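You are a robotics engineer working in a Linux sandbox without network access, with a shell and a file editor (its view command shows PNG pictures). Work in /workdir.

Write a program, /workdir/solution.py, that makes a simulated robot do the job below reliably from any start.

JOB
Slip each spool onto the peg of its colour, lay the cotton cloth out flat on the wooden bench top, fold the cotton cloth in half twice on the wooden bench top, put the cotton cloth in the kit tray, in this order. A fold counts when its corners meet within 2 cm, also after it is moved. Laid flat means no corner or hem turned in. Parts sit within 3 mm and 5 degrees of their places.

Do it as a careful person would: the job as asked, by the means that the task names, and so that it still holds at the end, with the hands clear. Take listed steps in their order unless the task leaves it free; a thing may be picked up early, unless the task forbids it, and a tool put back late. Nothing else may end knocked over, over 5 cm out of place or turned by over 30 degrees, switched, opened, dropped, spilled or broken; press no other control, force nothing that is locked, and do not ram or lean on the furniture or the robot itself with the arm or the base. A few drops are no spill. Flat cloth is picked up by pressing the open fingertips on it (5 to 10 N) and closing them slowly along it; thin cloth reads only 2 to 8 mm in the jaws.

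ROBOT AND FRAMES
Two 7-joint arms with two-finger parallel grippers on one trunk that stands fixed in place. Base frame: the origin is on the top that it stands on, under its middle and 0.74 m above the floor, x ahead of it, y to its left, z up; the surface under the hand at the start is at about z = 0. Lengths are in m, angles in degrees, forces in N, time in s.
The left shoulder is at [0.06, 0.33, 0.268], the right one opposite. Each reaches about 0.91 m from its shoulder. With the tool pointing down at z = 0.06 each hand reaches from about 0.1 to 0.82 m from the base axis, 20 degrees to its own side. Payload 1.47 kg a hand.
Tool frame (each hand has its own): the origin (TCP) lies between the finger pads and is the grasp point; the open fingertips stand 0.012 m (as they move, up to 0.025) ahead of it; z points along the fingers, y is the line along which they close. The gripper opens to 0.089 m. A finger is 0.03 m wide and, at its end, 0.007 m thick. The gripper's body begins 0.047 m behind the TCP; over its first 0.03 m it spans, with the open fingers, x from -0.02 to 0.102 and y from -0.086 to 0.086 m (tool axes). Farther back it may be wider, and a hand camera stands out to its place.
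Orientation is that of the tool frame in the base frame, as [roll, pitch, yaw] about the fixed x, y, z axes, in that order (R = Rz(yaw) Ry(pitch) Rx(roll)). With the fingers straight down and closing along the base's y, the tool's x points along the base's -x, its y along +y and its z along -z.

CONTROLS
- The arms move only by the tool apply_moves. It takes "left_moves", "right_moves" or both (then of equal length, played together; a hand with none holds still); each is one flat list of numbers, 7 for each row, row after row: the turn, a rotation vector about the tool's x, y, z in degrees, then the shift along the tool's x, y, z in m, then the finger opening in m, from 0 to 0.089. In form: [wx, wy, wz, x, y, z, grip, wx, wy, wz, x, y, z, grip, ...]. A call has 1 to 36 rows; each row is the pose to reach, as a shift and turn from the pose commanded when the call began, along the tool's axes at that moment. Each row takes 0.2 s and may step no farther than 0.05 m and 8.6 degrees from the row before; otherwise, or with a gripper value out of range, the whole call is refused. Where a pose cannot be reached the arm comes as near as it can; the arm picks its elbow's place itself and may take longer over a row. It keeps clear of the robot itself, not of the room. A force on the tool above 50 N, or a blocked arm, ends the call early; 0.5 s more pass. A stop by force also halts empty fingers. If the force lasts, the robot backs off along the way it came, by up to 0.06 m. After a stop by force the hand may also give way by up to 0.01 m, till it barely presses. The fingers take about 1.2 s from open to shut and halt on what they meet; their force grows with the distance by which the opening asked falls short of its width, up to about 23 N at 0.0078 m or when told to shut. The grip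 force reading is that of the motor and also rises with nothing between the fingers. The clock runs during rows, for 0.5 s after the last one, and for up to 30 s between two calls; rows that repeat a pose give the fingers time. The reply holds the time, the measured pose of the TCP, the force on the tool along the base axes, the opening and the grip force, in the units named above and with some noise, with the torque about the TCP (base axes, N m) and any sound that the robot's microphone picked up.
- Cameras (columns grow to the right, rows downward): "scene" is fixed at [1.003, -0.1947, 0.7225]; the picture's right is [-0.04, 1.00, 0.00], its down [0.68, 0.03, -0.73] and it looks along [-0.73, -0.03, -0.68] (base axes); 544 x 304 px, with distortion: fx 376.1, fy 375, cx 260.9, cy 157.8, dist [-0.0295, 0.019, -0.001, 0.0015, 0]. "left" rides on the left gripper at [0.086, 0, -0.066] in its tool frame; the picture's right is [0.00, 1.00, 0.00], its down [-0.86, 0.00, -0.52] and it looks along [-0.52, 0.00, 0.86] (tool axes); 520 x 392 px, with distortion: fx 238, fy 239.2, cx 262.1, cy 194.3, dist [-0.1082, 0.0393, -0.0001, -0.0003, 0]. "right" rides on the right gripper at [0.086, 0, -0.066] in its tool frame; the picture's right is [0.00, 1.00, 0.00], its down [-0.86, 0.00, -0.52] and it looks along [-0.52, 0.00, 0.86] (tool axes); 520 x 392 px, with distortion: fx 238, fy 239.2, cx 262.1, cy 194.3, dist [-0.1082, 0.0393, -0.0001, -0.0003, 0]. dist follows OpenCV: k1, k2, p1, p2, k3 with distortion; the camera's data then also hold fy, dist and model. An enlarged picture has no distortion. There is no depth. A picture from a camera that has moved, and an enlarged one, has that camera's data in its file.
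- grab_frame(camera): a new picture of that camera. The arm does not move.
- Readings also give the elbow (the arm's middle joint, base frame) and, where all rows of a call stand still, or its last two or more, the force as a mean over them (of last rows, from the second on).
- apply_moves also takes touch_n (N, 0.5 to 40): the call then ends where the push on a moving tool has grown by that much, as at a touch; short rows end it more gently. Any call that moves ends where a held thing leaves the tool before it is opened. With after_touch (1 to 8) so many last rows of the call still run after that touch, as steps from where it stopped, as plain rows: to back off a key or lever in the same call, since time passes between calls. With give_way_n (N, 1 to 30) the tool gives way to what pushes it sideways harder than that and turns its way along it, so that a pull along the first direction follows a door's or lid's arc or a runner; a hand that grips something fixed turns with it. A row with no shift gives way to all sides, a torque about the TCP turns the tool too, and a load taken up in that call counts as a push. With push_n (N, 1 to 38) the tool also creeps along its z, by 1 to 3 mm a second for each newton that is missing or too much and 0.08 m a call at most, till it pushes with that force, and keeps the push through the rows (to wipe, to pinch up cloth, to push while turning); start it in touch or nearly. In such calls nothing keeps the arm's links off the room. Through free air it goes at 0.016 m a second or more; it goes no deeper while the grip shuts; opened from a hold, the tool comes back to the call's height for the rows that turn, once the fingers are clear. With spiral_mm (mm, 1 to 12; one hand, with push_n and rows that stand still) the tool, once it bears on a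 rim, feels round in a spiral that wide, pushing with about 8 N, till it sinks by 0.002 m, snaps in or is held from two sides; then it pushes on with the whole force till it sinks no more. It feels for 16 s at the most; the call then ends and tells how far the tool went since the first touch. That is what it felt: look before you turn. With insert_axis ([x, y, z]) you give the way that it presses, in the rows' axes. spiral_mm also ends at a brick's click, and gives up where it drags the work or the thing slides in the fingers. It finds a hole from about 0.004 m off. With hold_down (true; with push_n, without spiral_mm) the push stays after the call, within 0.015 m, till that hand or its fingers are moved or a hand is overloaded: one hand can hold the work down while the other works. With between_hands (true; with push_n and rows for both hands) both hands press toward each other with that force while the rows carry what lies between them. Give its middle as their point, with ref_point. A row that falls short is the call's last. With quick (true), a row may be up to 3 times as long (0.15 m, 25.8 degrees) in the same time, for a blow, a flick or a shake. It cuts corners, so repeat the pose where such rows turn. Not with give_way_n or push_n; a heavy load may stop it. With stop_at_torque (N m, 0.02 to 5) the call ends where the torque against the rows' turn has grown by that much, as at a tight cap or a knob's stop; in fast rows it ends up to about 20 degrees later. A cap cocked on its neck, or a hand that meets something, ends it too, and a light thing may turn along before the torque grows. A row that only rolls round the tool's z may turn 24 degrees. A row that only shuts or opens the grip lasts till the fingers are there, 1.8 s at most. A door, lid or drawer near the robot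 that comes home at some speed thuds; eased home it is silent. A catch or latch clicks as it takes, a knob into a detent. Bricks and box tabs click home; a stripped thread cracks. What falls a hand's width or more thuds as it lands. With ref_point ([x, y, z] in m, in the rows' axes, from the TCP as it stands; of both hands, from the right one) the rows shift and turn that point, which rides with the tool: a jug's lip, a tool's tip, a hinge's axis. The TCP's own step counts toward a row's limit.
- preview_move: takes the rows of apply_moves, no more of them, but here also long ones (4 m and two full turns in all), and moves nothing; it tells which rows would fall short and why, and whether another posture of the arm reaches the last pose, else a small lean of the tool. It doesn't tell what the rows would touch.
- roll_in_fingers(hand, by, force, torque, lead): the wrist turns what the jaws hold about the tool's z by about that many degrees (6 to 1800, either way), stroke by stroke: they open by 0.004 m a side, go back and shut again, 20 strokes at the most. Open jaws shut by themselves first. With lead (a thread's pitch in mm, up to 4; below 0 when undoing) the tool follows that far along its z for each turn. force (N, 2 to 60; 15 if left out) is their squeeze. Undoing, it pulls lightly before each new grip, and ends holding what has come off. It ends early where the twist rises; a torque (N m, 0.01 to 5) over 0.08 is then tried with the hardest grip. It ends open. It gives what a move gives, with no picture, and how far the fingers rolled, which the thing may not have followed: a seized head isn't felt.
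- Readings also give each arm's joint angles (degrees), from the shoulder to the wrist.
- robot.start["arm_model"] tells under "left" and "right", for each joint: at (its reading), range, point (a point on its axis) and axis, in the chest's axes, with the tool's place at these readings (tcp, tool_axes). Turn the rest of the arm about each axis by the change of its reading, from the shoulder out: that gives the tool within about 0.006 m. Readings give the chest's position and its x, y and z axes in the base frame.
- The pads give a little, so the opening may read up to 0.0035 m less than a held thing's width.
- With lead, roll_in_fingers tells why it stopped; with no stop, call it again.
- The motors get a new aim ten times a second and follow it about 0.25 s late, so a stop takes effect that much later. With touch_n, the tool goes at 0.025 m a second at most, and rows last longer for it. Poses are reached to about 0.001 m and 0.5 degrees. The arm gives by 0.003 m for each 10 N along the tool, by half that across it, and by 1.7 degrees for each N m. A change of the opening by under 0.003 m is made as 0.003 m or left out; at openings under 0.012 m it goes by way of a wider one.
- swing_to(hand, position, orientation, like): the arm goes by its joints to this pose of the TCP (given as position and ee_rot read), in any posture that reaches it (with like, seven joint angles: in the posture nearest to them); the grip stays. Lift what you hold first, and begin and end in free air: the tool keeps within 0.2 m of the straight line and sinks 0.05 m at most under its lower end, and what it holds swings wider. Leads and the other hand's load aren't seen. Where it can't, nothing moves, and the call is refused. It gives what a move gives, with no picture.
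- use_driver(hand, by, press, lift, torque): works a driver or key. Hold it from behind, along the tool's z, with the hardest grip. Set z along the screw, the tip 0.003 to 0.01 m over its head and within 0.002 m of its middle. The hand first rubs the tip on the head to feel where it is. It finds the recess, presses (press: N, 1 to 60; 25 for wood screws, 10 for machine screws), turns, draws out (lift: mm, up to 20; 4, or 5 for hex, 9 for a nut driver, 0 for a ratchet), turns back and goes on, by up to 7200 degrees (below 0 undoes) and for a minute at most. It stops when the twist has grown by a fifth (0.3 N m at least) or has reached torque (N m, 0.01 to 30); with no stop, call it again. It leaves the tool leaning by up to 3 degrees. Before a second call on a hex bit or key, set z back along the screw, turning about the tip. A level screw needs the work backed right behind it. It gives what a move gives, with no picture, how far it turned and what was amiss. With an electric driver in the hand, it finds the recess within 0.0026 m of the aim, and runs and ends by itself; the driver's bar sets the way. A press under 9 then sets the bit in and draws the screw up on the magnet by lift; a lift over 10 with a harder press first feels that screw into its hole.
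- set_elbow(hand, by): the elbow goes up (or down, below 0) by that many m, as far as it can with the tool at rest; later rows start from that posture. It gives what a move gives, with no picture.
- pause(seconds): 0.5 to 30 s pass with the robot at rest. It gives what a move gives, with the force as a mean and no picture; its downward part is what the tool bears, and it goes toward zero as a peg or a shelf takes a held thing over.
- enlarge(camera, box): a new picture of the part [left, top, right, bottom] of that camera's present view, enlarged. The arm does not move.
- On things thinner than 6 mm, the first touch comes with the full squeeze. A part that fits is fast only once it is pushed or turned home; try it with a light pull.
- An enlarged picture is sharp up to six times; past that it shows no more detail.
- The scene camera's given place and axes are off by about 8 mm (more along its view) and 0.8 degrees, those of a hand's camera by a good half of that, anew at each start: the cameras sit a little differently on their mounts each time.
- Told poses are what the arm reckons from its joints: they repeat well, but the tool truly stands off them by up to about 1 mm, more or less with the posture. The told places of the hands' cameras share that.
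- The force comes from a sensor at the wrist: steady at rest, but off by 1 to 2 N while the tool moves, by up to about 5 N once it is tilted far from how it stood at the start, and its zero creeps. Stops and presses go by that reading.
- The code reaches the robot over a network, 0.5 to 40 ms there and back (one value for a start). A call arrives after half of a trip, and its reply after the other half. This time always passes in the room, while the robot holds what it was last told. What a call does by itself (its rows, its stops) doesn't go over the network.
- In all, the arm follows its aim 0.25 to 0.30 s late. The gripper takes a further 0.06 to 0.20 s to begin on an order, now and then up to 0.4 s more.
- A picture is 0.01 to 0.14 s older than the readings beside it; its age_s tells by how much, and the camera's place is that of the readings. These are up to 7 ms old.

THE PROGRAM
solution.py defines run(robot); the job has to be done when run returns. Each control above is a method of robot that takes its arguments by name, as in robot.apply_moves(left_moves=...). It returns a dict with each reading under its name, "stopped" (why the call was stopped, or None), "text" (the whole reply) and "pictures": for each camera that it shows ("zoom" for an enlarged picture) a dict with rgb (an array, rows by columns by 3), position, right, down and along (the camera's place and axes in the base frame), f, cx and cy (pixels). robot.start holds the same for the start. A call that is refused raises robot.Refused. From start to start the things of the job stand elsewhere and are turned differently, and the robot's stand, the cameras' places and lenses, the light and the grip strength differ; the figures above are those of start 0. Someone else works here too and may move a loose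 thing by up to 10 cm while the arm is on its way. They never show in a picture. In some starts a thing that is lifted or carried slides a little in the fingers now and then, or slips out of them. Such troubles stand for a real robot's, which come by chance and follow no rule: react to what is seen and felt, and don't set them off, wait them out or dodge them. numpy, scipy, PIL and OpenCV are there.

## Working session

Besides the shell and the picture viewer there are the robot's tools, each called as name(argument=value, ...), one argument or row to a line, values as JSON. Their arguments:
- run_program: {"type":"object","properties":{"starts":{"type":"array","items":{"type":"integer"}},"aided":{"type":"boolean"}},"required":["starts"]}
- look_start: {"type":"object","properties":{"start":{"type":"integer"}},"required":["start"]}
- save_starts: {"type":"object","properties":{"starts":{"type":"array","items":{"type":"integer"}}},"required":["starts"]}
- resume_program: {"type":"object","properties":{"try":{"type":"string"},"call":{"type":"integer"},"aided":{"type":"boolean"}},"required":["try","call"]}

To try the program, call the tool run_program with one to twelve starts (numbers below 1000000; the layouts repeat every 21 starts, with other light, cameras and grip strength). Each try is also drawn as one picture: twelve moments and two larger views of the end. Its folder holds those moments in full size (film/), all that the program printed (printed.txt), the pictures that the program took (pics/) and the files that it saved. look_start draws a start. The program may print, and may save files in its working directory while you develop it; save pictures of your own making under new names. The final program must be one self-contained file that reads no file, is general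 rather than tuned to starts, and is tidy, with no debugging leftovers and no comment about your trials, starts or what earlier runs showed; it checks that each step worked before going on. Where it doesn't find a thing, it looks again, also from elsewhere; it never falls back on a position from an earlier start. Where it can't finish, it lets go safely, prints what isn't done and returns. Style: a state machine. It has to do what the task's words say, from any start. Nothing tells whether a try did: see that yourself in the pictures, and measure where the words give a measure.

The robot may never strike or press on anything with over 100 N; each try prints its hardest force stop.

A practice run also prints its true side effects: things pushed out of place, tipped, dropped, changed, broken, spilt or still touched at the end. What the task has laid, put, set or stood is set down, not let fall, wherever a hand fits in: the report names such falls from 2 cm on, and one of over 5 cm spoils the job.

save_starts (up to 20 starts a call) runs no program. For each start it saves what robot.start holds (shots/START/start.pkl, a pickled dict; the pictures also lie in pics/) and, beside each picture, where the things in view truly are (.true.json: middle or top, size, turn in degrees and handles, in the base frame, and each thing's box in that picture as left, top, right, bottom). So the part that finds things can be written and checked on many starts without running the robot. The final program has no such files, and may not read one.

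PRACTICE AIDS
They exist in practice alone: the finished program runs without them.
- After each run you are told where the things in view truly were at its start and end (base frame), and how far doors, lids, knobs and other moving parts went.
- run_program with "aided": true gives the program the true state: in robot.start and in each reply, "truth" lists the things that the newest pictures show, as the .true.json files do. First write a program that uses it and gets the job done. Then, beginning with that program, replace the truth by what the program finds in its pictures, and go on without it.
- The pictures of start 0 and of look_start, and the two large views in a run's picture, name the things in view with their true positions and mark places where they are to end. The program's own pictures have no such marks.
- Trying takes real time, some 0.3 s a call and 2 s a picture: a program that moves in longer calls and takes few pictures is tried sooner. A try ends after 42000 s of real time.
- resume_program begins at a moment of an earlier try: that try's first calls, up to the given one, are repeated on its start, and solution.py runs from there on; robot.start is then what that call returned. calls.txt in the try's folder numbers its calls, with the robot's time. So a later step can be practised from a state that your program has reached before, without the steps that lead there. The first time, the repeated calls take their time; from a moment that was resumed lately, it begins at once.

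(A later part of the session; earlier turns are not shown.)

```bash
cd /workdir; cat src/g_cloth.py
```

```text
# ---------------------------------------------------------------- laying the cloth flat

Grip = collections.namedtuple('Grip', 'cost way state')
Spot = collections.namedtuple('Spot', 'place outward deeper jaws')
Spot.__doc__ = """Where to pinch, the heading from there out over the hem, the shift for a second try, and the opening of the fingers."""


def middle_of(pair):
    return (pair['left'] + pair['right']) / 2


def abreast(middle, heading, span, z, yaws, **more):
    """Waypoints for both hands, `span` apart along `heading` (from right to left); yaws count from that heading."""
    return {h: dict(p=[*(middle + SIDE[h] * towards(heading) * span / 2), z], yaw=heading + yaws[h], **more) for h in HANDS}


def in_turn(*steps):
    return {hand: [step[hand] for step in steps] for hand in steps[0]}


def both(*ways):
    return {hand: list(ways) for hand in HANDS}


class Fingers:
    """Pinching cloth up from the bench, sliding it along under pressed fingertips, and letting go of it."""
    JAWS = 0.05
    ONE_LAYER = 0.0014

    def __init__(self, rig, place):
        self.rig, self.place = rig, place

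    def grips(self, hand, spot, closing, jaws=JAWS, skews=(0,)):
        """The ways to stand the open fingers on this spot, closing along this heading, each with its cost and the arm's state."""
        found, azimuth = [], self.rig.arm[hand].azimuth(spot)
        for side, skew, lean in itertools.product((90, -90), skews, (0, 12, -12, 24, -24)):
            yaw = closing + side + skew
            way = dict(tip=[*(spot + 0.008 * np.sign(lean) * towards(yaw)), 0.008], yaw=yaw, lean=lean * towards(yaw), grip=jaws)
            pose = self.rig.pose_at(hand, way)
            q = self.rig.posture(hand, pose)
            if q is not None:
                found.append(Grip(abs(lean) / 12 + abs(skew) / 12 + abs(wrap(yaw - azimuth - 180)) / 200, way, (pose, q)))
        return found

    def stances(self, grips):
        """The safe ways to use one of these grips for each hand at once, the cheapest for each set of yaws."""
        rig, found = self.rig, set()
        for picks in sorted(itertools.product(*grips.values()), key=lambda picks: sum(grip.cost for grip in picks)):
            ways = {hand: grip.way for hand, grip in zip(grips, picks)}
            yaws = tuple(way['yaw'] for way in ways.values())
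            if yaws not in found and rig.gap_in({hand: grip.state for hand, grip in zip(grips, picks)}) > -0.003:
                state = rig.stance(self.hover(ways))
                if state and rig.can(self.descent(ways), state=state):
                    found.add(yaws)
                    yield ways

    @staticmethod
    def hover(ways):
        return {hand: at_height(way, 0.075, ease=True) for hand, way in ways.items()}

    @staticmethod
    def descent(ways):
        return {hand: [at_height(way, way['tip'][2] + 0.014), way] for hand, way in ways.items()}

    def pinch(self, ways, deeper):
        """From above these waypoints, pinches the cloth up. A hand that stays empty tries again, shifted by `deeper`."""
        rig = self.rig
        for _ in range(3):
            rig.go(self.descent(ways))
            rig.move({h: [dict(rows=5), dict(grip=0.0)] for h in ways}, push_n=7)
            if any(rig.width(h) > 0.018 for h in ways):
                rig.move({h: [dict(rows=2, grip=rig.width(h) * (rig.width(h) > 0.018)), dict(grip=0.0)] for h in ways}, push_n=7)
            rig.move({h: dict(by=[0, 0, 0.014], grip=0.0, rows=2) for h in ways})
            ways = {h: dict(way, tip=np.add(way['tip'], [*deeper[h], 0]), grip=way['grip'] + 0.006)
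                    for h, way in ways.items() if rig.width(h) < self.ONE_LAYER}
            if not ways:
                return
            rig.move({h: [dict(grip=way['grip']), at_height(way, 0.03)] for h, way in ways.items()})
        raise Trouble('the fingers did not get hold of the cloth')

    def carry(self, ways):
        self.rig.go(ways)
        if any(map(self.rig.empty, ways)):
            raise Trouble('the cloth slipped out of the fingers')

    def slide(self, ways, paths):
        """Presses the fingertips on the cloth at these waypoints and takes it along the paths. Returns whether they could."""
        rig, hover = self.rig, self.hover(ways)
        paths = {hand: [dict(rows=5), *path, dict(rows=2)] for hand, path in paths.items()}
        off = {hand: [dict(by=[0, 0, 0.02]), dict(z=0.11, ease=True)] for hand in ways}
        stages = self.descent(ways), paths, off
        if not (rig.reach(hover, *stages) if len(ways) == 2 else self.place.alone(*hover.popitem(), *stages)):
            return False
        rig.go(stages[0])
        rig.go(paths, push_n=5)
        rig.go(off)
        return True

    def let_go(self, home):
        """Lowers whatever cloth is still held onto the bench, opens the fingers and lifts the hands off."""
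        rig = self.rig
        shut = [hand for hand in HANDS if rig.grip[hand] < 0.004]

        def attempt(*choices, **options):
            for ways in choices:
                with contextlib.suppress(Trouble):
                    return rig.move({hand: ways for hand in shut}, **options)

        if shut:
            middle = np.mean([rig.position(hand) for hand in shut], axis=0)
            if middle[2] > 0.12:
                attempt(*([dict(by=[*(share * (home - middle[:2])), 0], ease=True), dict(z=0.08, ease=True)] for share in (1, 0.5, 0)))
            attempt(dict(z=0.036, step=0.005, ease=True), touch_n=5)
            rig.open(shut, 0.02)
            for hand in shut:
                with contextlib.suppress(Trouble):
                    rig.move({hand: dict(by=-0.04 * rig.axes(hand)[:, 2])})
        rig.rise(HANDS, 0.12)


class Spreading:
    """Hangs the cloth from the corners of a hem and draws it onto the bench till that hem is past the front edge.

    Let go there, the hem falls open by its own weight; then the cloth is slid back onto the bench.
    """
    TAUT = 0.327
    BEYOND = 0.023
    DEPTH = SIZE + 0.014
    THIN = 0.04

    def __init__(self, rig, place, fingers):
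        self.rig, self.place, self.fingers = rig, place, fingers
        self.laid = self.drawn = False
        self.area, self.stale = 0.0, 0
        self.dice = np.random.default_rng(0)

    def lanes(self):
        return self.place.lanes(self.DEPTH, SIZE / 2)

    def home(self):
        return np.array([self.rig.front - self.DEPTH / 2, self.lanes()[0]])

    def expect_layers(self):
        """After a fold that failed, the corners of the outline are several layers thick, so a fresh grip comes first."""
        self.area, self.stale = SIZE ** 2, 4

    @staticmethod
    def spot(corner, first):
        """The spot for the first or the second corner of a hem."""
        bisector, turn = bearing(corner.inward + corner.onward), 45 if first else -45
        inset = 0.014 if corner.clean > 0.4 else 0.022
        return Spot(corner.place + inset * towards(bisector - turn) + (Fingers.JAWS / 2 + 0.005) * towards(bisector + turn),
                    bisector + turn + 180, 0.005 * towards(bisector), Fingers.JAWS)

    def top_layer(self, cloth):
        """Two spots some way apart within the outline, for light pinches that take only what lies on top."""
        inner = cloth.inner(0.022)
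        axis = np.linalg.eigh(np.cov(cloth.outline.T))[1][:, 1]
        for turn in (0, 40, -40) if len(inner) else ():
            along, aside = towards(bearing(axis) + turn), self.dice.uniform(-0.06, 0.06)
            places = [inner[np.linalg.norm(inner - cloth.centre - aside * perp(along) - k * along, axis=1).argmin()] for k in (-0.115, 0.115)]
            yield [Spot(place, bearing(along) - 90, 0.004 * unit(cloth.centre - place), self.THIN) for place in places]

    def choices(self, cloth):
        """Pairs of spots to hang the cloth from, as (worth, first, second), the best first.

        A nearly flat cloth is taken by its worst corners. The longer it has not opened up, the more a fresh grip is worth.
        """
        def sideways(a, b):
            forward, sideward = perp(unit(a.place - b.place))
            return 0.3 * self.laid * (abs(sideward) - max(forward, 0))

        nearly = cloth.area > (0.85 if self.stale else 0.96) * SIZE ** 2
        hems = nearly and cloth.flawed_hems() or cloth.hems()
        pairs = [(worth + sideways(a, b), self.spot(a, True), self.spot(b, False)) for worth, a, b in hems]
        if self.stale and not nearly:
            pairs += [(1 + 0.6 * self.stale, *spots) for spots in self.top_layer(cloth)]
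        return sorted((pair for pair in pairs if max(spot.place[0] for spot in pair[1:]) < self.rig.front - 0.005), key=lambda pair: -pair[0])

    def spread(self, cloth, skip):
        """Lays the cloth by the likeliest pair of spots; if both hands cannot get at it, draws one corner nearer."""
        self.stale = 0 if cloth.area > self.area + 0.01 else self.stale + 1
        self.area = cloth.area
        pairs = self.choices(cloth)
        for worth, a, b in pairs[skip:7]:
            if self.drawn or self.laid or skip or worth > pairs[0][0] - 0.25:
                if dist(a.place, b.place) > 0.15 and any(self.lay_by(*share) for share in self.shares(a, b)):
                    self.stale = -1 if a.jaws == self.THIN else self.stale
                    return
        home, pulls = self.home(), []
        for _, a, b in sorted(cloth.hems(), key=lambda hem: -hem[0])[:1]:
            ends = self.shares(a, b)[0][1]
            for hand in sorted(HANDS, key=lambda h: -self.awkward(h, ends[h].place)):
                pulls.append((ends[hand], ends[hand] is a, home + [-0.02, 0.14 * SIDE[hand]]))
        pulls += [(corner, True, home) for corner in sorted(cloth.corners(), key=lambda corner: -corner.clean)]
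        pulls.sort(key=lambda pull: unit(pull[2] - pull[0].place) @ unit(pull[0].place - cloth.centre) < -0.1)
        if not any(self.draw(*pull) for pull in pulls if pull[0].place[0] < self.rig.front):
            raise Trouble('no corner of the cloth is in reach')

    def awkward(self, hand, place):
        return self.place.strain(hand, place, 0.26, 0.6) + self.place.strain(OTHER[hand], place, 0.28, np.inf)

    @staticmethod
    def shares(a, b):
        """The ways to share out the ends of a hem between the hands, each with the heading that the hem then faces."""
        leftwards = unit(b.place - a.place)[1]
        ways = [(leftwards + 0.35, 0, dict(left=b, right=a)), (-leftwards - 0.35, 180, dict(left=a, right=b))]
        return [way[1:] for way in sorted(ways, key=lambda way: -way[0]) if way[0] > -0.95]

    def hoist(self, ways, middle, span, yaws):
        """From these pinches up into the hang, turning the line between the hands on the way."""
        tips = {h: np.array(ways[h]['tip'][:2]) for h in HANDS}
        heading = 90 + wrap(bearing(tips['left'] - tips['right']) - 90)
        first, last = np.array([*middle_of(tips), heading, dist(*tips.values())]), np.array([*middle, 90, span])
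        steps = [{h: dict(z=0.1, grip=0.0, ease=True) for h in HANDS}]
        for share in np.linspace(0, 1, 3 + int(abs(heading - 90) / 40))[1:]:
            x, y, turned, apart = first + share * (last - first)
            own = {h: yaws[h] - (1 - share) * wrap(yaws[h] + heading - ways[h]['yaw']) for h in HANDS}
            steps.append(abreast(np.array([x, y]), turned, apart, 0.1 + 0.275 * share ** 0.6, own, lean=(0, 0), ease=True))
        return in_turn(*steps)

    def lay_by(self, facing, spots):
        """Lays the cloth by these two spots. Returns whether the hands could get at them.

        Only a cloth that hangs wide and long is let go past the edge: a bunched one could pull itself off the bench.
        """
        rig, fingers = self.rig, self.fingers
        span = np.clip(dist(spots['left'].place, spots['right'].place) - 0.008, 0.155, 0.29)
        grips = {h: fingers.grips(h, spot.place, spot.outward, spot.jaws, (0, 25, -25)) for h, spot in spots.items()}
        stretch = {'left': dict(by=[0, 0.345 - span, 0], ease=True)}
        off = both(dict(grip=0.03, rows=3), dict(by=[0.012, 0, 0.035], step=0.015), dict(z=0.11, ease=True))
        for ways, lane in ((ways, lane) for ways in itertools.islice(fingers.stances(grips), 14) for lane in self.lanes()[:7:3]):
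            yaws = {h: ways[h]['yaw'] + facing - spots[h].outward - 90 for h in HANDS}
            hang = self.hoist(ways, [rig.front - 0.27, lane + (span - self.TAUT) / 2], span, yaws)
            stages = fingers.descent(ways), hang, stretch, self.lay_path(lane, yaws, self.TAUT, self.BEYOND), off
            if rig.reach(fingers.hover(ways), *stages):
                break
        else:
            return False
        fingers.pinch(ways, {h: spot.deeper for h, spot in spots.items()})
        fingers.carry(hang)
        for force in (1.2, 2.5):
            if span < 0.3:
                rig.move({'left': dict(by=[0, 0.345 - span, 0], ease=True)}, touch_n=force)
                span = dist(rig.position('left'), rig.position('right'))
        depth = hanging_depth(self.place.eyes.scene(), *(rig.position(h) + fingertips(rig.pose(h)) for h in HANDS))
        ample = span > 0.26 and depth > 0.25 or span > 0.32 and self.area > 0.55 * SIZE ** 2
        ends = (self.BEYOND, -0.07) if ample else (-0.07, -0.12)
        paths = [self.lay_path(lane, yaws, span - 0.003, beyond, lean) for beyond in ends for lean in (22, 10)]
        fingers.carry(next((path for path in paths if rig.can(path, off)), paths[0]))
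        rig.move(off)
        self.place.cloth_at, self.laid, self.drawn = np.array([rig.front - 0.15, lane]), True, False
        return True

    def lay_path(self, lane, yaws, span, beyond, lean=22):
        """From the hang down onto the bench, till the fingertips are this far beyond its front edge."""
        def at(x, z, lean, **more):
            return abreast(np.array([x, lane]), 90, span, z, yaws, lean=(lean, 0), ease=True, **more)

        end = self.rig.front + beyond - 0.009
        start = max(end - 0.345, 0.285)
        return in_turn(at(start, 0.365, 0, step=0.025), at(start, 0.365, 0, rows=6), at(start + 0.02, 0.335, 0, step=0.02),
                       at(start + 0.07, 0.305, 0, step=0.025), at(end - 0.03, 0.075, lean, step=0.035), at(end, 0.032, lean, step=0.015))

    def draw(self, corner, first, target):
        """Draws a corner towards the target with one hand."""
        rig, fingers = self.rig, self.fingers
        inward = unit(corner.inward + corner.onward)
        spots = [self.spot(corner, first)[:2], self.spot(corner, not first)[:2], (corner.place + 0.03 * inward, bearing(inward) + 90)]
        t = unit(target - corner.place)
        end = corner.place + t * np.clip(0.6 * dist(target, corner.place), 0.1, 0.28)
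        turn = np.clip(wrap(bearing(t) - bearing(-inward)), -50, 50)
        options = [(grip.cost + 0.5 * rank, hand, grip.way) for rank, spot in enumerate(spots) for hand in HANDS for grip in fingers.grips(hand, *spot)]
        for (_, hand, way), share in itertools.product(sorted(options, key=lambda option: option[0]), (1, 0)):
            yaw = way['yaw'] + share * turn
            path = {hand: [dict(z=0.07, grip=0.0, step=0.02, ease=True),
                           dict(p=[*(end - 0.04 * t), 0.07], yaw=yaw, lean=(0, 0), step=0.025, ease=True),
                           dict(p=[*end, 0.031], step=0.02, ease=True)]}
            if self.place.alone(hand, fingers.hover({hand: way})[hand], fingers.descent({hand: way}), path):
                fingers.pinch({hand: way}, {hand: 0.005 * inward})
                rig.go(path)
                rig.move({hand: [dict(grip=0.025, rows=2), dict(z=0.11, ease=True)]})
                self.place.cloth_at, self.laid, self.drawn = (self.place.cloth_at + end) / 2, False, True
                return True
        return False

    def hauls(self, cloth):
        """How far each of the rear corners has to go back for the whole cloth to fit on the bench."""
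        ahead = np.array([cloth.outline[np.argmax(cloth.outline @ [-1, SIDE[h]]), 0] for h in HANDS]) - self.rig.front + self.DEPTH
        return dict(zip(HANDS, ahead if np.ptp(ahead) < 0.04 else [ahead.mean()] * 2))

    def haul(self, cloth):
        """Slides a cloth that hangs over the front edge back onto the bench, by its rear corners."""
        rig, shifts = self.rig, self.hauls(cloth)
        extra = max(0.015 - min(shifts.values()), 0)
        for inset, turn in itertools.product((0.025, 0.045), (0, 60, -60)):
            inner, ways, paths = cloth.inner(inset), {}, {}
            for h in HANDS if len(inner) else ():
                spot, by = inner[np.argmax(inner @ [-1, SIDE[h]])], [-shifts[h] - extra, 0.002 * SIDE[h]]
                yaw = rig.arm[h].azimuth(spot) + 180 + SIDE[h] * turn
                leans = [rig.arm[h].ease(np.array([*place, 0.03, yaw, 0, 0, 0]), 21)[4:6] for place in (spot, spot + by)]
                ways[h] = dict(tip=[*spot, 0.008], yaw=yaw, lean=max(leans, key=np.linalg.norm), grip=0.012)
                paths[h] = [dict(by=[*by, 0], step=0.008)]
            if ways and any(self.fingers.slide({h: ways[h] for h in hands}, {h: paths[h] for h in hands})
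                            for hands in [HANDS] + [[h] for h in HANDS] * (inset > 0.03 and turn < 0)):
                self.place.cloth_at = self.place.cloth_at - [sum(shifts.values()) / 4, 0]
                return
        raise Trouble('the rear of the cloth is out of reach')
```

```bash
cd /workdir; cat src/h_folds.py; cat dev/hooks.py; cat dev/build.sh
```

```text
# ---------------------------------------------------------------- folding and stowing

def ends_of(corners):
    """The rear and the front corners of a rectangle, each as a dict by hand."""
    pairs = min((np.roll(corners, k, axis=0) for k in range(4)), key=lambda c: unit(c[0] + c[1] - c[2] - c[3])[0]).reshape(2, 2, 2)
    return [dict(zip(('right', 'left'), sorted(pair, key=lambda corner: corner[1]))) for pair in pairs]


def sideways(tips, z, heading=90, tilt=52, roll=0, toe=0, **more):
    """Waypoints for tilted hands that point at each other, `heading` running from the right one to the left one.

    Without roll, one finger of each lies above the other, and the cameras are on the side where the held cloth trails.
    Tilt and toe may be given for each hand.
    """
    ways = {}
    for h, tilt, toe in zip(HANDS, np.broadcast_to(tilt, 2), np.broadcast_to(toe, 2)):
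        yaw, lean = heading - 90 - SIDE[h] * (roll + toe), tilt * towards(heading - 90 - SIDE[h] * (90 + toe))
        ways[h] = dict(p=[*tips[h], z] - finger_reach(0) * tool_axes(yaw, *lean)[:, 2], yaw=yaw, lean=lean, **more)
    return ways


def held(span, setting, **more):
    """Waypoints for hands that hold an edge of the cloth between them: its middle, its heading, the roll, two tilts and two toes."""
    x, y, z, heading, roll, *angles = setting
    tips = {h: [x, y] + SIDE[h] * towards(heading) * span / 2 for h in HANDS}
    return sideways(tips, z, heading, angles[:2], roll, angles[2:], grip=0.0, **more)


class Brink:
    """Layers of cloth stay in register if they are clamped by their faces, so their end is slid out over the bench's front edge."""
    STICK_OUT = 0.025
    FINGER_LINE = 0.021
    DEEP = 0.022
    TOE = 6
    JAWS, JAMMED = 0.08, 0.006

    def __init__(self, rig, place, fingers):
        self.rig, self.place, self.fingers = rig, place, fingers
        self.sides = dict.fromkeys(HANDS, 0.0)

    def stick_out(self, corner):
        return corner[0] - self.rig.front

    def ends(self, corners, length):
        """The rear and front corners of a cloth of about this length. Those that droop over the edge are placed as if they did not."""
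        rear, front = ends_of(corners)
        for h in HANDS:
            seen = dist(front[h], rear[h])
            if self.stick_out(front[h]) < 0.003:
                self.sides[h] = seen
            known = self.sides[h] if abs(self.sides[h] - length) < 0.02 else length + 0.002
            front[h] = rear[h] + unit(front[h] - rear[h]) * max(seen, known)
        return rear, front

    def ready(self, front):
        return all(abs(self.stick_out(corner) - self.STICK_OUT) < 0.0075 for corner in front.values())

    def ideal(self, lane, length):
        """The rear and front corners of a cloth folded to this length, with its end sticking out."""
        x = self.rig.front + self.STICK_OUT
        return [{h: np.array([x - back, lane + SIDE[h] * SIZE / 4]) for h in HANDS} for back in (length, 0)]

    def bring(self, rear, front):
        """Slides the folded cloth till its front end sticks out evenly."""
        end = middle_of(front)
        run = unit(end - middle_of(rear) + dist(end, middle_of(rear)) * perp(unit(front['right'] - front['left'])))
        out, inset = self.stick_out(end), max(0.065, self.stick_out(end) + 0.035)
        spot = end - inset * run
        shift = self.STICK_OUT - out + inset * (run[0] - 1)
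        for hand, yaw in itertools.product(HANDS[::-1], (180, 90, 270)):
            way = dict(tip=[*spot, 0.012], yaw=yaw + bearing(run), lean=(0, 0), grip=OPEN)
            if self.fingers.slide({hand: way}, {hand: [dict(by=[shift, 0, 0], yaw=yaw, step=0.006, rows=4)]}):
                self.place.cloth_at = self.place.cloth_at + [shift, 0]
                return
        raise Trouble('the end of the cloth is out of reach')

    def tips(self, front):
        return {h: np.array([self.rig.front + self.FINGER_LINE, front[h][1] - SIDE[h] * self.DEEP]) for h in HANDS}

    def stages(self, front):
        """The waypoints for clamping these corners: hover, slip the fingers over them, shut.

        The fingers go in further at first, so that the lower ones rise straight up and unbend a corner that droops.
        """
        def at(out, aside, z, grip=self.JAWS, **more):
            return sideways({h: tip + [out, SIDE[h] * aside] for h, tip in self.tips(front).items()}, z, toe=self.TOE, grip=grip, **more)

        enter = in_turn(at(0.015, 0.035, -0.01), at(0, 0.028, -0.01, step=0.01), at(0, -0.022, -0.01, step=0.013))
        return at(0.025, 0.04, 0.073), enter, in_turn(at(0, 0, 0.003, 0.03, rows=6), at(0, 0, 0.003, 0.0))

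    def clamp(self, front, *stages):
        """Clamps these corners, if the stages can follow. Returns whether it did."""
        rig = self.rig
        hover, enter, shut = self.stages(front)
        if not rig.reach(hover, enter, shut, *stages):
            return False
        try:
            rig.go(enter)
            self.fingers.carry(shut)
            if max(map(rig.width, HANDS)) > self.JAMMED:
                raise Trouble('a corner is doubled up between the fingers')
        except Trouble:
            rig.move({h: [dict(grip=self.JAWS), enter[h][0], hover[h]] for h in HANDS})
            raise
        return True

    def allows(self, front, *stages):
        hover, *more = self.stages(front)
        state = self.rig.stance(hover)
        return bool(state and self.rig.can(*more, *stages, state=state))

    @staticmethod
    def release(heading, out, up):
        """Opens the fingers and draws the lower ones out from under the cloth."""
        return {h: [dict(grip=0.018), dict(by=[*(out * SIDE[h] * towards(heading)), up], step=0.01), dict(by=[0, 0, 0.065])] for h in HANDS}


class Folding:
    """The two folds."""
    DRAW_DOWN = [(0.235, 0.195, 0), (0.145, 0.168, 0), (0.085, 0.125, 3), (0.015, 0.048, 10), (0, 0.028, 10)]
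    TURN_OVER = [(0.003, 0.012), (0.06, 0.024), (0.2, 0.065), (0.35, 0.114), (0.5, 0.162),
                 (0.56, 0.162), (0.7, 0.117), (0.82, 0.079), (0.94, 0.04), (1, 0.0195)]

    def __init__(self, rig, place, fingers, brink):
        self.rig, self.place, self.fingers, self.brink = rig, place, fingers, brink

    def first(self, corners):
        """Pinches the cloth up along its middle line and draws the hanging halves onto the bench, to lie square to its front edge.

        If it can be done, the front half goes underneath: its corners curl downwards and so do not catch on the bench.
        """
        rig, fingers = self.rig, self.fingers
        middles = (corners + np.roll(corners, 1, axis=0)) / 2
        lines = sorted(((middles[k], middles[k - 2]) for k in range(4)), key=lambda ends: (ends[0] - ends[1]) @ [1, -2])
        lanes = list(itertools.islice(filter(self.workable, self.place.lanes(SIZE + 0.012, SIZE / 4 + 0.01)), 3))
        off = both(dict(grip=0.02), dict(by=[0, 0.035, 0.008], rows=3), dict(z=0.12, lean=(0, 0), ease=True))
        for left, right in lines[:3]:
            across, middle, span = unit(left - right), (left + right) / 2, dist(left, right) - 0.032
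            heading = bearing(across) % 360
            stances = fingers.stances({h: fingers.grips(h, middle + SIDE[h] * across * span / 2, heading + 90, 0.045) for h in HANDS})
            for slant, lane, ways in itertools.product((0, 25, 35), lanes, stances):
                centre = np.array([rig.front - 0.012 - SIZE / 2, lane])
                lift, lay = self.draw_down(middle, heading, span - 0.003, {h: ways[h]['yaw'] - heading for h in HANDS}, centre, slant)
                if rig.reach(fingers.hover(ways), fingers.descent(ways), lift, lay, off):
                    fingers.pinch(ways, {h: -0.004 * SIDE[h] * across for h in HANDS})
                    fingers.carry(lift)
                    fingers.carry(lay)
                    rig.move(off)
                    self.place.cloth_at = centre
                    return
        raise Trouble('there is no way to make the first fold')

    def draw_down(self, middle, heading, span, yaws, centre, slant):
        """One stage that lifts the middle line and turns it square to the front edge, and one that lays the halves down to the left.

        With a slant, the left hand keeps its wrist away from the right arm.
        """
        def at(to_go):
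            return centre + [0, SIZE / 4 - 0.01 - to_go]

        start, top = at(self.DRAW_DOWN[0][0]), self.DRAW_DOWN[0][1] + 0.015
        lift = [abreast(middle + (start - middle) * share ** 2, heading + (180 - heading) * share, span, top, yaws, grip=0.0, step=0.028, ease=True)
                for share in np.linspace(0, 1, 2 + int(abs(180 - heading) / 15))]
        lay = [abreast(at(to_go), 180, span, z, yaws, lean=(0, -lean), step=0.022, ease=True, rows=1 if k else 5)
               for k, (to_go, z, lean) in enumerate(self.DRAW_DOWN)]
        for step in lift[1:] + lay[:-2] if slant else ():
            step['left']['lean'] = 0, -slant
        return in_turn(*lift), in_turn(*lay)

    def workable(self, lane):
        """Whether the second fold can be made in this lane, even if the cloth lies a little off."""
        ends = (self.brink.ideal(lane + off, SIZE) for off in (-0.012, 0.012))
        return all(any(self.brink.allows(front, *stages) for stages in self.turn_overs(rear, front)) for rear, front in ends)

    def turn_overs(self, rear, front):
        """Ways to turn the clamped end over onto the rear end and let go of it."""
        brink = self.brink
        first = brink.tips(front)
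        last = {h: rear[h] + [brink.stick_out(front[h]) - brink.FINGER_LINE + 0.005, -SIDE[h] * (brink.DEEP + 0.003)] for h in HANDS}
        for bulge, tilt in itertools.product((12, 0), (48, 42, 36)):
            path = [sideways({h: first[h] + k * (last[h] - first[h]) for h in HANDS}, z, tilt=52 + bulge * np.sin(np.pi * k) + (tilt - 52) * k,
                             roll=180 * k, toe=brink.TOE * (1 - k), grip=0.0, step=0.018) for k, z in self.TURN_OVER]
            yield in_turn(*path), brink.release(90, 0.035, 0.013)

    def second(self, rear, front):
        for path, release in self.turn_overs(rear, front):
            if self.brink.clamp(front, path, release):
                self.fingers.carry(path)
                self.rig.move(release)
                self.place.cloth_at = middle_of(rear) + [SIZE / 4, 0]
                return
        raise Trouble('there is no way to make the second fold')


class Stowing:
    """Turns the folded cloth so that its open end sticks out, clamps all layers there, and lays it in the tray."""
    LIFT = [(0.001, 0.012, 0, 52, Brink.TOE), (0.01, 0.024, 8, 52, Brink.TOE), (0.08, 0.11, 50, 58, 0), (0.15, 0.19, 90, 60, 0)]
    LAY = [(0.19, 0.24), (0.19, 0.18), (0.14, 0.16), (0.08, 0.11), (0.02, 0.052), (0, 0.025)]
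    LAG = 13
    SLACK = 0.009

    def __init__(self, rig, place, fingers, brink):
        self.rig, self.place, self.fingers, self.brink = rig, place, fingers, brink

    def workable(self, lane):
        """Whether the cloth can be taken to the tray from this lane, even if it lies a little off."""
        brink = self.brink
        fronts = (brink.ideal(lane + off, SIZE / 2)[1] for off in (-0.01, 0.01))
        return all(brink.allows(front) and any(brink.allows(front, *stages) for stages in self.journeys(front)) for front in fronts)

    def turn_round(self, rear, front):
        rig, centre = self.rig, (middle_of(rear) + middle_of(front)) / 2
        askew = bearing(middle_of(front) - middle_of(rear))
        for lane in filter(self.workable, self.place.lanes(SIZE / 2 + 0.012, SIZE / 4 + 0.01, centre[1])[:10]):
            pivot = np.array([rig.front - 0.155, self.place.lanes(0.29, 0.13, lane)[0]])
            end = np.array([rig.front - SIZE / 4 - 0.005, lane])
            for hand, sense in itertools.product(HANDS[::-1], (1, -1)):
                yaw = 90 * round(rig.arm[hand].azimuth(pivot) / 90) + 180 - 90 * sense
                way = dict(tip=[*centre, 0.014], yaw=yaw + askew, lean=(0, 0), grip=OPEN)
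                path = [dict(by=[*(pivot - centre), 0], yaw=yaw, step=0.009), *(dict(yaw=yaw + sense * (turn + self.LAG), rows=10) for turn in (55, 118, 180)),
                        dict(by=[*(end - pivot), 0], step=0.008)]
                if self.fingers.slide({hand: way}, {hand: path}):
                    self.place.cloth_at = end
                    return
        raise Trouble('there is no way to turn the folded cloth round')

    def layings(self, span):
        """Ways to lay the hanging cloth in the large compartment, as the first and the last setting of the hands.

        The squarest and most central come first; the later ones leave the right hand more room.
        """
        rig, tray, (run, height) = self.rig, self.place.tray, self.LAY[0]
        square = (bearing(tray.along) - 45) % 90 + 45
        headings = sorted((abs(askew) / 6 + abs(axis + askew - 90) / 30, axis + askew)
                          for axis in (square - 90, square, square + 90) for askew in (0, 8, -8, 15, -15))
        bays = tray.bay + np.array([[0, 0], [0.016, -0.008], [-0.008, -0.018], [0.026, -0.016]])
        for bay, (_, heading), (roll, rolled) in itertools.product(bays, headings[:7], ((140, 180), (90, 0))):
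            start, end = (bay + (SIZE / 4 - to_go) * towards(heading - 90 + rolled) for to_go in (run, 0))
            lasts = (np.array([*end, self.LAY[-1][1], heading, rolled, left, right, 0, 0]) for right in (24, 32, 42) for left in (46, 34))
            for last in itertools.islice((last for last in lasts if rig.stance(held(span, last), spare=0.004)), 4):
                left, right = last[5:7]
                firsts = (np.array([*start, height, heading, roll, *angles])
                          for angles in ((left, right, 0, 0), (left, 50, 0, 20), (left, 40, 0, -25), (left, 55, 0, -45), (60, 50, 30, 20)))
                for first in itertools.islice((first for first in firsts if rig.stance(held(span, first), spare=0.01)), 2):
                    yield first, last

    def journeys(self, front):
        """Ways to carry the clamped cloth to the tray, lay it down and let go of it."""
        tips, (run, height) = self.brink.tips(front), self.LAY[0]
        (x, y), span = middle_of(tips), dist(*tips.values()) - 0.006 - self.SLACK
        lift = [[x - back, y, z, 90, roll, tilt, tilt, toe, toe] for back, z, roll, tilt, toe in self.LIFT]
        for first, last in self.layings(span):
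            top = np.array([*lift[-1][:2], height, 90, first[4], 52, 52, 0, 0])
            over = [top + np.r_[[k] * 5, [min(2 * k, 1)] * 4] * (first - top) for k in np.linspace(0, 1, 5)]
            lay = [last + to_go / run * (first - last) for to_go, _ in self.LAY]
            for setting, (_, z) in zip(lay, self.LAY):
                setting[2] = z
            yield (in_turn(*(held(span + self.SLACK * max(1 - k / 3, 0), setting, step=0.021) for k, setting in enumerate(lift + over))),
                   in_turn(*(held(span, setting, step=0.016, rows=1 if k else 6) for k, setting in enumerate(lay))),
                   self.brink.release(last[3], 0.027, 0.027))

    def stow(self, front):
        for journey, lay, release in self.journeys(front):
            if self.brink.clamp(front, journey, lay, release):
                self.fingers.carry(journey)
                self.place.cloth_at = self.place.tray.bay
                self.fingers.carry(lay)
                self.rig.move(release)
                return
        raise Trouble('there is no way to carry the cloth to the tray')


# ---- development hooks (not part of the final program)
import os, pickle, time, traceback
START = int(os.getcwd().split('start')[-1].split('_')[0])
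_LOG = open('log.txt', 'w')
def log(*a): print(' '.join(map(str, a)).replace('np.float64', '').replace('np.', ''), file=_LOG, flush=True)
def print(*a, **k):
    import builtins
    builtins.print(*a, **(k or dict(file=_LOG, flush=True)))
def mm(x): return np.round(np.asarray(x, float) * 1000).astype(int).tolist()
class Dev: t = 0; n = 0; truth = None; t0 = time.time(); tag = ''; job = None; why = None; cloth = None
def tcloth(): return Dev.cloth
def tspread():
    c = np.array(Dev.cloth['own_corners']); d = sorted(dist(a, b) for i, a in enumerate(c) for b in c[:i]); return mm([d[1], d[-1]])
def show(tag=''):
    c = tcloth()
    if c: log('TRUE', tag, 'call', Dev.n, mm(c['own_corners']), 'open', c['lies_open'], 'top', c['top_z'], 'spread', tspread())
_call = Rig.call
def _logged(self, control, **kw):
    r = _call(self, control, **kw)
    Dev.n += 1
    if r.get('truth'):
        Dev.truth = r['truth']; Dev.cloth = next((t for t in Dev.truth if 'cloth' in t['name'] and 'own_corners' in t), Dev.cloth)
    if 'left_position' in r and not r.get('pictures'):
        opt = ' '.join(f'{k}={v}' for k, v in kw.items() if k not in ('left_moves', 'right_moves', 'like', 'position', 'orientation', 'hand', 'insert_axis'))
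        Dev.t = r['time_s']
        for h in HANDS:
            if h + '_moves' in kw or kw.get('hand') == h:
                log(f"  [{Dev.n}] t={r['time_s']} {h[0]}{' swing' * (control == 'swing_to')} p={self.position(h).round(4).tolist()} o={[round(x) for x in self.pose(h)[3:6]]} F={r[h+'_force']} w={self.width(h)} gf={r[h+'_gripper_force']} j={[round(x) for x in self.joints(h)]} {opt} {'STOP '+r['stopped'][:110] if r['stopped'] else ''}")
        if 'spiral_mm' in kw: log('   TEXT', r.get('text', '')[-300:].replace('\n', ' '))
    return r
Rig.call = _logged
_view = Eyes._view
def _view2(self, hand, picture):
    v = _view(self, hand, picture)
    if type(self.rig.robot).__name__ != 'Fake' or os.environ.get('KEEP'):
        pickle.dump(dict(pic=picture, cam=hand, truth=Dev.truth, wood=v.wood, fix=self.fix[hand], r={k: x for k, x in self.rig.now.items() if k not in ('pictures', 'truth', 'text', 'arm_model')}), open(f"k{Dev.n:03d}_{Dev.tag}_{hand}.pkl", 'wb'))
    return v
Eyes._view = _view2
def explain(rig,balls):
    R=Arm.RADII; out={}
    D=spatial.distance.cdist(balls['left'],balls['right'])-R[:,None]-R; out['arms%s'%(tuple(int(i) for i in np.unravel_index(D.argmin(),D.shape)),)]=D.min()
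    out['rack']=(np.linalg.norm(np.maximum(balls['right'][:,:2]-[rig.RACK_FRONT,rig.right_edge-0.015],0),axis=1)-R).min()
    for h,own in balls.items():
        h=h[0]; out[h+'wall']=(own[:,0]-R).min()-rig.REAR_LIMIT
        out[h+'bench']=(np.linalg.norm(np.maximum(own[Arm.PALM,::2]-[rig.front,0],0),axis=1)-R[Arm.PALM]).min()
        out[h+'sway']=rig.ELBOW_SWAY-abs((own[5,:2]-own[2,:2])@perp(unit(own[11,:2]-own[2,:2])))
        D=spatial.distance.cdist(own,rig.things[:,:3])-R[:,None]-rig.things[:,3]; i,j=np.unravel_index(D.argmin(),D.shape); out[f"{h}{i}{'pole' if j<len(Rig.POLE) else 'spool' if j>=len(rig.things)-4 else 'rim'}"]=D.min()
        out[h+'self']=(np.linalg.norm(own[Arm.HAND,None]-own[:3],axis=2)-R[Arm.HAND,None]-R[:3]).min()+0.015
    k=min(out,key=out.get); return f'{k}{out[k]*1000:.0f}'
class Lazy:
    def __init__(s, *a): s.a = a
    def __repr__(s): return explain(*s.a)
_inv, _gap = Arm.inverse, Rig.gap
def _inv2(self, q, position, rot, **k):
    r = _inv(self, q, position, rot, **k)
    if r is None: Dev.why = f'IK{self.hand[0]}{mm(position)}{np.round(q).astype(int).tolist()}'.replace(' ', '')
    return r
def _gap2(self, balls):
    v = _gap(self, balls)
    if v < 0:
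        Dev.why = Lazy(self, dict(balls))
    return v
Arm.inverse, Rig.gap = _inv2, _gap2
def _state(name):
    f = getattr(Job, name)
    def g(self):
        Dev.job = self; Dev.tag = name + (str(self.folds) if name == 'inspect' else ''); c0 = time.process_time()
        log('STATE', name, 't', Dev.t, 'real', round(time.time() - Dev.t0))
        if name in globals().get('STOP_AT', ()) or time.time() - Dev.t0 > globals().get('MAX_REAL', 5400): return 'end'
        try:
            r = f(self)
        except Trouble as e:
            log('TROUBLE', e, [f'{x.name}:{x.lineno}' for x in traceback.extract_tb(e.__traceback__)[1:]], Dev.why); show('trouble'); raise
        except Exception:
            log('CRASH', traceback.format_exc()); raise
        if name == 'survey':
            p = self.place; log('SURVEY', 'front', mm(self.rig.front), 'right', mm(self.rig.right_edge), 'tray', mm(p.tray.centre), 'cloth', mm(p.cloth_at), {h: (mm(x[:3]), np.degrees(x[3:]).round(2).tolist()) for h, x in p.eyes.fix.items()})
        if name == 'mount_spools': log('SPOOLS', [(mm(t['centre']), t['tilt']) for t in Dev.truth or [] if 'spool' in t['name']], 'filled', self.place.tray.filled, 'pegs', mm(list(self.place.tray.pegs.values())))
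        if name == 'feel_edge': log('FRONT', round(self.rig.front, 4))
        if name == 'inspect':
            c = self.cloth; fr = c.frame()
            log('SEEN', Dev.tag, 'area', round(c.area / SIZE ** 2, 3), 'cut', int(c.cut.sum()), fr and ('corners', mm(fr[0]), 'sides', mm(np.linalg.norm(fr[0] - np.roll(fr[0], 1, 0), axis=1)), 'gaps', mm(fr[1])), '->', r); show(Dev.tag)
        if time.process_time() - c0 > 5: log('  cpu', round(time.process_time() - c0))
        return r
    setattr(Job, name, g)
for _n in Job.LIMITS: _state(_n)
def _trace(cls, name, say):
    f = getattr(cls, name)
    def g(self, *a, **k):
        try: r = f(self, *a, **k)
        except Trouble: log(name.upper(), 'failed', say(self, None, *a, **k)); raise
        log(name.upper(), say(self, r, *a, **k)); return r
    setattr(cls, name, g)
_w = lambda s: [(s.rig.width(h), s.rig.now[h + '_gripper_force']) for h in HANDS]
_trace(Fingers, 'pinch', lambda s, r, ways, d: ({h: (mm(w['tip'][:2]), round(w['yaw']), np.round(w['lean']).tolist()) for h, w in ways.items()}, _w(s)))
_trace(Spreading, 'lay_by', lambda s, r, facing, ends: (r, facing, [(mm(ends[h].place), getattr(Dev, 'worths', {}).get(id(ends[h]), 0)) for h in HANDS], mm(s.place.cloth_at) if r else str(Dev.why)))
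_trace(Spreading, 'draw', lambda s, r, c, f, t: (r, mm(c.place), round(c.clean, 2), mm(t)))
_trace(Brink, 'clamp', lambda s, r, front, *a: (r, {h: mm(x) for h, x in front.items()}, _w(s)) if r is not False else (r, Dev.why))
_trace(Folding, 'first', lambda s, r, *a: mm(s.place.cloth_at))
_trace(Stowing, 'stow', lambda s, r, *a: (mm(s.place.tray.bay), round(bearing(s.place.tray.along)), s.rig.pose('left')[3:6].round().tolist()))
_trace(Spools, 'slip_on', lambda s, r, peg, tilt: (r, np.round(peg * 1000, 1).tolist(), tilt, round(s.height(), 4)))
_share = hanging_depth
def hanging_depth(view, left, right):
    v = _share(view, left, right); log('HANG', round(v, 3), 'span', mm(dist(left, right))); show('hang')
    pickle.dump(dict(pic=view.picture, cam='scene', truth=Dev.truth, wood=view.wood, tips=(left, right), r={}), open(f'k{Dev.n:03d}_hang_scene.pkl', 'wb')); return v
_choices = Spreading.choices
def _choices2(self, cloth):
    r = _choices(self, cloth); Dev.worths = {}
    for k, (w, a, b) in enumerate(r): Dev.worths[id(a)] = Dev.worths[id(b)] = f"{'fresh' if a.jaws < 0.045 else '#'}{k}:{w:.1f}"
    log('CHOICES', 'stale', self.stale, [(round(float(w), 1), mm(a.place), mm(b.place)) for w, a, b in r[:4]]); return r
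Spreading.choices = _choices2
_trace(Spools, 'stand_up', lambda s, r, view, colour: (colour, [(mm(t['centre']), t['tilt'], t['yaw']) for t in Dev.truth or [] if 'spool' in t['name']]))
_trace(Spools, 'take_toppled', lambda s, r, spot, axis: (r, mm(spot), round(axis), s.rig.pose(s.hand)[3:6].round().tolist(), [(mm(t['centre']), t['tilt'], t['yaw']) for t in Dev.truth or [] if 'spool' in t['name'] and t['tilt'] > 5]))
_carry = Fingers.carry
def _carry2(self, ways):
    _carry(self, ways)
    if Dev.tag in ('fold_twice', 'stow') and len(ways['left']) == 2 and max(map(self.rig.width, HANDS)) > 0.005 and type(self.rig.robot).__name__ != 'Fake':
        self.place.eyes.wide(max(HANDS, key=self.rig.width))
Fingers.carry = _carry2
#!/bin/bash
# build.sh        -> dev/try.py (with hooks) ; build.sh dev -> solution.py with hooks ; build.sh final -> solution.py without
cd /workdir; cat src/*.py dev/hooks.py $2 > dev/try.py
[ "$1" = dev ] && cp dev/try.py solution.py
[ "$1" = final ] && cat src/*.py > solution.py
true
```

```bash
cd /workdir; for s in 62 85 98 103; do echo == $s; grep -E "^(SEEN|TRUE inspect|FRONT|SURVEY)" runs/040_start$s/log.txt | tail -14 | cut -c1-260; grep FRONT runs/040_start$s/log.txt; done
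```

```text
== 62
SEEN inspect1 area 0.484 cut 0 ('corners', [[637, -147], [643, 29], [293, 31], [292, -145]], 'sides', [346, 176, 349, 176], 'gaps', [1, 4, 3, 1]) -> bring_out
TRUE inspect1 call 238 [[288, -146, 1], [637, -145, 7], [644, -140, -2], [298, -144, 1]] open 0.51 top 0.007 spread [12, 356]
SEEN inspect1 area 0.483 cut 0 ('corners', [[637, -146], [643, 29], [293, 30], [292, -145]], 'sides', [344, 175, 351, 175], 'gaps', [1, 5, 3, 0]) -> bring_out
TRUE inspect1 call 245 [[288, -146, 1], [637, -145, 7], [644, -140, -2], [298, -144, 1]] open 0.51 top 0.007 spread [12, 356]
SEEN inspect1 area 0.484 cut 0 ('corners', [[637, -146], [642, 30], [292, 31], [292, -145]], 'sides', [345, 176, 350, 175], 'gaps', [1, 5, 3, 0]) -> bring_out
TRUE inspect1 call 252 [[288, -146, 1], [637, -145, 7], [644, -140, -2], [298, -144, 1]] open 0.51 top 0.007 spread [12, 356]
SEEN inspect1 area 0.485 cut 0 ('corners', [[638, -146], [643, 31], [292, 30], [292, -145]], 'sides', [345, 176, 351, 176], 'gaps', [1, 5, 3, 1]) -> bring_out
TRUE inspect1 call 259 [[288, -146, 1], [638, -144, 7], [645, -139, -3], [298, -144, 1]] open 0.51 top 0.007 spread [13, 357]
SEEN inspect1 area 0.483 cut 0 ('corners', [[637, -145], [642, 31], [292, 31], [292, -145]], 'sides', [345, 176, 350, 176], 'gaps', [0, 5, 3, 1]) -> bring_out
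TRUE inspect1 call 266 [[288, -146, 1], [637, -144, 7], [644, -139, -2], [298, -144, 1]] open 0.52 top 0.008 spread [12, 356]
SEEN inspect1 area 0.484 cut 0 ('corners', [[637, -144], [643, 31], [292, 31], [292, -145]], 'sides', [345, 175, 351, 176], 'gaps', [1, 5, 3, 1]) -> bring_out
TRUE inspect1 call 273 [[288, -146, 1], [638, -143, 7], [644, -139, -2], [298, -144, 1]] open 0.52 top 0.008 spread [12, 356]
SEEN inspect1 area 0.484 cut 0 ('corners', [[637, -144], [642, 32], [292, 30], [293, -145]], 'sides', [345, 176, 350, 175], 'gaps', [0, 5, 3, 1]) -> bring_out
TRUE inspect1 call 280 [[288, -146, 1], [637, -143, 7], [644, -138, -2], [298, -144, 1]] open 0.52 top 0.008 spread [12, 356]
FRONT 0.6194
== 85
SEEN inspect1 area 0.489 cut 0 ('corners', [[638, -146], [640, 30], [291, 35], [288, -142]], 'sides', [349, 176, 350, 177], 'gaps', [4, 3, 4, 4]) -> bring_out
TRUE inspect1 call 245 [[290, -143, 1], [641, -142, -4], [648, -142, -1], [305, -131, 15]] open 0.51 top 0.015 spread [24, 358]
SEEN inspect1 area 0.489 cut 0 ('corners', [[639, -147], [641, 30], [291, 34], [289, -143]], 'sides', [350, 177, 349, 177], 'gaps', [5, 3, 4, 4]) -> bring_out
TRUE inspect1 call 252 [[290, -143, 1], [641, -141, -4], [648, -142, -1], [305, -131, 15]] open 0.51 top 0.015 spread [24, 358]
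SEEN inspect1 area 0.49 cut 0 ('corners', [[638, -146], [641, 31], [291, 35], [288, -142]], 'sides', [350, 177, 350, 177], 'gaps', [4, 3, 4, 4]) -> bring_out
TRUE inspect1 call 259 [[290, -143, 1], [641, -142, -4], [648, -142, 0], [305, -131, 15]] open 0.51 top 0.015 spread [24, 358]
SEEN inspect1 area 0.487 cut 0 ('corners', [[638, -145], [640, 30], [292, 35], [289, -142]], 'sides', [350, 175, 349, 177], 'gaps', [3, 2, 4, 5]) -> bring_out
TRUE inspect1 call 266 [[290, -143, 1], [640, -142, -3], [648, -143, 0], [305, -131, 15]] open 0.51 top 0.015 spread [24, 358]
SEEN inspect1 area 0.49 cut 0 ('corners', [[637, -147], [640, 30], [290, 34], [287, -143]], 'sides', [350, 176, 350, 177], 'gaps', [4, 3, 4, 4]) -> bring_out
TRUE inspect1 call 273 [[290, -143, 1], [640, -142, -3], [647, -143, 0], [305, -131, 15]] open 0.51 top 0.015 spread [24, 357]
SEEN inspect1 area 0.491 cut 0 ('corners', [[638, -146], [641, 30], [290, 35], [288, -142]], 'sides', [350, 176, 350, 178], 'gaps', [4, 3, 4, 4]) -> bring_out
TRUE inspect1 call 280 [[290, -143, 1], [640, -142, -3], [648, -143, 0], [305, -131, 15]] open 0.51 top 0.015 spread [24, 358]
SEEN inspect1 area 0.489 cut 0 ('corners', [[637, -146], [640, 30], [291, 35], [288, -143]], 'sides', [350, 176, 350, 178], 'gaps', [3, 3, 4, 4]) -> bring_out
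TRUE inspect1 call 287 [[290, -143, 1], [640, -142, -3], [647, -143, 0], [305, -131, 15]] open 0.51 top 0.015 spread [24, 357]
FRONT 0.6192
== 98
SEEN inspect1 area 0.479 cut 0 ('corners', [[638, -125], [642, 50], [291, 42], [298, -133]], 'sides', [340, 175, 351, 175], 'gaps', [3, 14, 3, 1]) -> bring_out
TRUE inspect1 call 202 [[295, -136, 1], [642, -120, 2], [646, -123, -7], [300, -133, 1]] open 0.5 top 0.019 spread [10, 351]
SEEN inspect1 area 0.481 cut 0 ('corners', [[639, -125], [642, 51], [291, 43], [298, -133]], 'sides', [341, 176, 351, 176], 'gaps', [3, 14, 3, 0]) -> bring_out
TRUE inspect1 call 209 [[295, -136, 1], [642, -121, 2], [646, -123, -7], [300, -133, 1]] open 0.5 top 0.019 spread [10, 351]
SEEN inspect1 area 0.48 cut 0 ('corners', [[638, -125], [643, 50], [291, 43], [298, -133]], 'sides', [340, 176, 352, 176], 'gaps', [3, 15, 3, 0]) -> bring_out
TRUE inspect1 call 216 [[295, -136, 1], [642, -121, 2], [645, -124, -7], [300, -133, 1]] open 0.5 top 0.019 spread [10, 350]
SEEN inspect1 area 0.48 cut 0 ('corners', [[637, -125], [643, 51], [291, 42], [298, -133]], 'sides', [339, 176, 351, 175], 'gaps', [3, 15, 3, 1]) -> bring_out
TRUE inspect1 call 223 [[295, -136, 1], [641, -121, 2], [646, -123, -7], [300, -133, 1]] open 0.5 top 0.019 spread [10, 351]
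SEEN inspect1 area 0.481 cut 0 ('corners', [[637, -125], [643, 51], [291, 42], [298, -133]], 'sides', [340, 176, 352, 176], 'gaps', [3, 15, 3, 0]) -> bring_out
TRUE inspect1 call 230 [[295, -136, 1], [641, -121, 2], [646, -123, -7], [300, -133, 1]] open 0.5 top 0.019 spread [10, 351]
SEEN inspect1 area 0.48 cut 0 ('corners', [[637, -126], [643, 51], [291, 42], [298, -134]], 'sides', [339, 176, 352, 176], 'gaps', [3, 15, 3, 0]) -> bring_out
TRUE inspect1 call 237 [[295, -136, 1], [640, -121, 2], [645, -123, -7], [300, -133, 1]] open 0.5 top 0.019 spread [10, 350]
SEEN inspect1 area 0.48 cut 0 ('corners', [[637, -125], [643, 51], [291, 42], [298, -133]], 'sides', [339, 176, 352, 175], 'gaps', [3, 15, 3, 0]) -> bring_out
TRUE inspect1 call 244 [[295, -136, 1], [641, -121, 2], [646, -122, -7], [300, -133, 1]] open 0.5 top 0.019 spread [10, 351]
FRONT 0.6201
== 103
SEEN inspect1 area 0.491 cut 0 ('corners', [[643, -150], [644, 27], [293, 31], [290, -146]], 'sides', [353, 177, 351, 177], 'gaps', [2, 7, 3, 6]) -> bring_out
TRUE inspect1 call 249 [[289, -141, 1], [635, -150, -1], [643, -150, 2], [301, -139, 2]] open 0.51 top 0.01 spread [12, 354]
SEEN inspect1 area 0.492 cut 0 ('corners', [[642, -150], [645, 26], [293, 31], [289, -146]], 'sides', [353, 177, 352, 177], 'gaps', [2, 8, 3, 6]) -> bring_out
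TRUE inspect1 call 256 [[289, -141, 1], [635, -150, -1], [643, -150, 2], [301, -139, 2]] open 0.51 top 0.01 spread [12, 354]
SEEN inspect1 area 0.492 cut 0 ('corners', [[642, -150], [644, 27], [293, 31], [289, -146]], 'sides', [353, 177, 351, 177], 'gaps', [2, 8, 3, 5]) -> bring_out
TRUE inspect1 call 263 [[289, -141, 1], [635, -150, -1], [643, -150, 2], [301, -139, 2]] open 0.51 top 0.01 spread [12, 354]
SEEN inspect1 area 0.492 cut 0 ('corners', [[642, -150], [644, 27], [293, 31], [289, -146]], 'sides', [353, 177, 351, 177], 'gaps', [2, 8, 3, 6]) -> bring_out
TRUE inspect1 call 270 [[289, -141, 1], [635, -150, -1], [643, -150, 2], [301, -139, 2]] open 0.51 top 0.01 spread [12, 354]
SEEN inspect1 area 0.491 cut 0 ('corners', [[642, -150], [644, 26], [293, 31], [290, -146]], 'sides', [352, 177, 351, 177], 'gaps', [2, 8, 3, 5]) -> bring_out
TRUE inspect1 call 277 [[289, -141, 1], [635, -150, -1], [642, -150, 2], [301, -139, 2]] open 0.51 top 0.01 spread [12, 353]
SEEN inspect1 area 0.491 cut 0 ('corners', [[642, -151], [644, 27], [293, 30], [290, -146]], 'sides', [353, 177, 351, 176], 'gaps', [2, 8, 2, 5]) -> bring_out
TRUE inspect1 call 284 [[289, -141, 1], [635, -150, -1], [643, -150, 2], [301, -139, 2]] open 0.51 top 0.01 spread [12, 354]
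SEEN inspect1 area 0.491 cut 0 ('corners', [[642, -151], [644, 27], [293, 31], [289, -145]], 'sides', [352, 177, 351, 177], 'gaps', [2, 8, 3, 5]) -> bring_out
TRUE inspect1 call 291 [[289, -141, 1], [635, -150, -1], [642, -151, 2], [301, -139, 2]] open 0.51 top 0.01 spread [12, 353]
FRONT 0.6202
```

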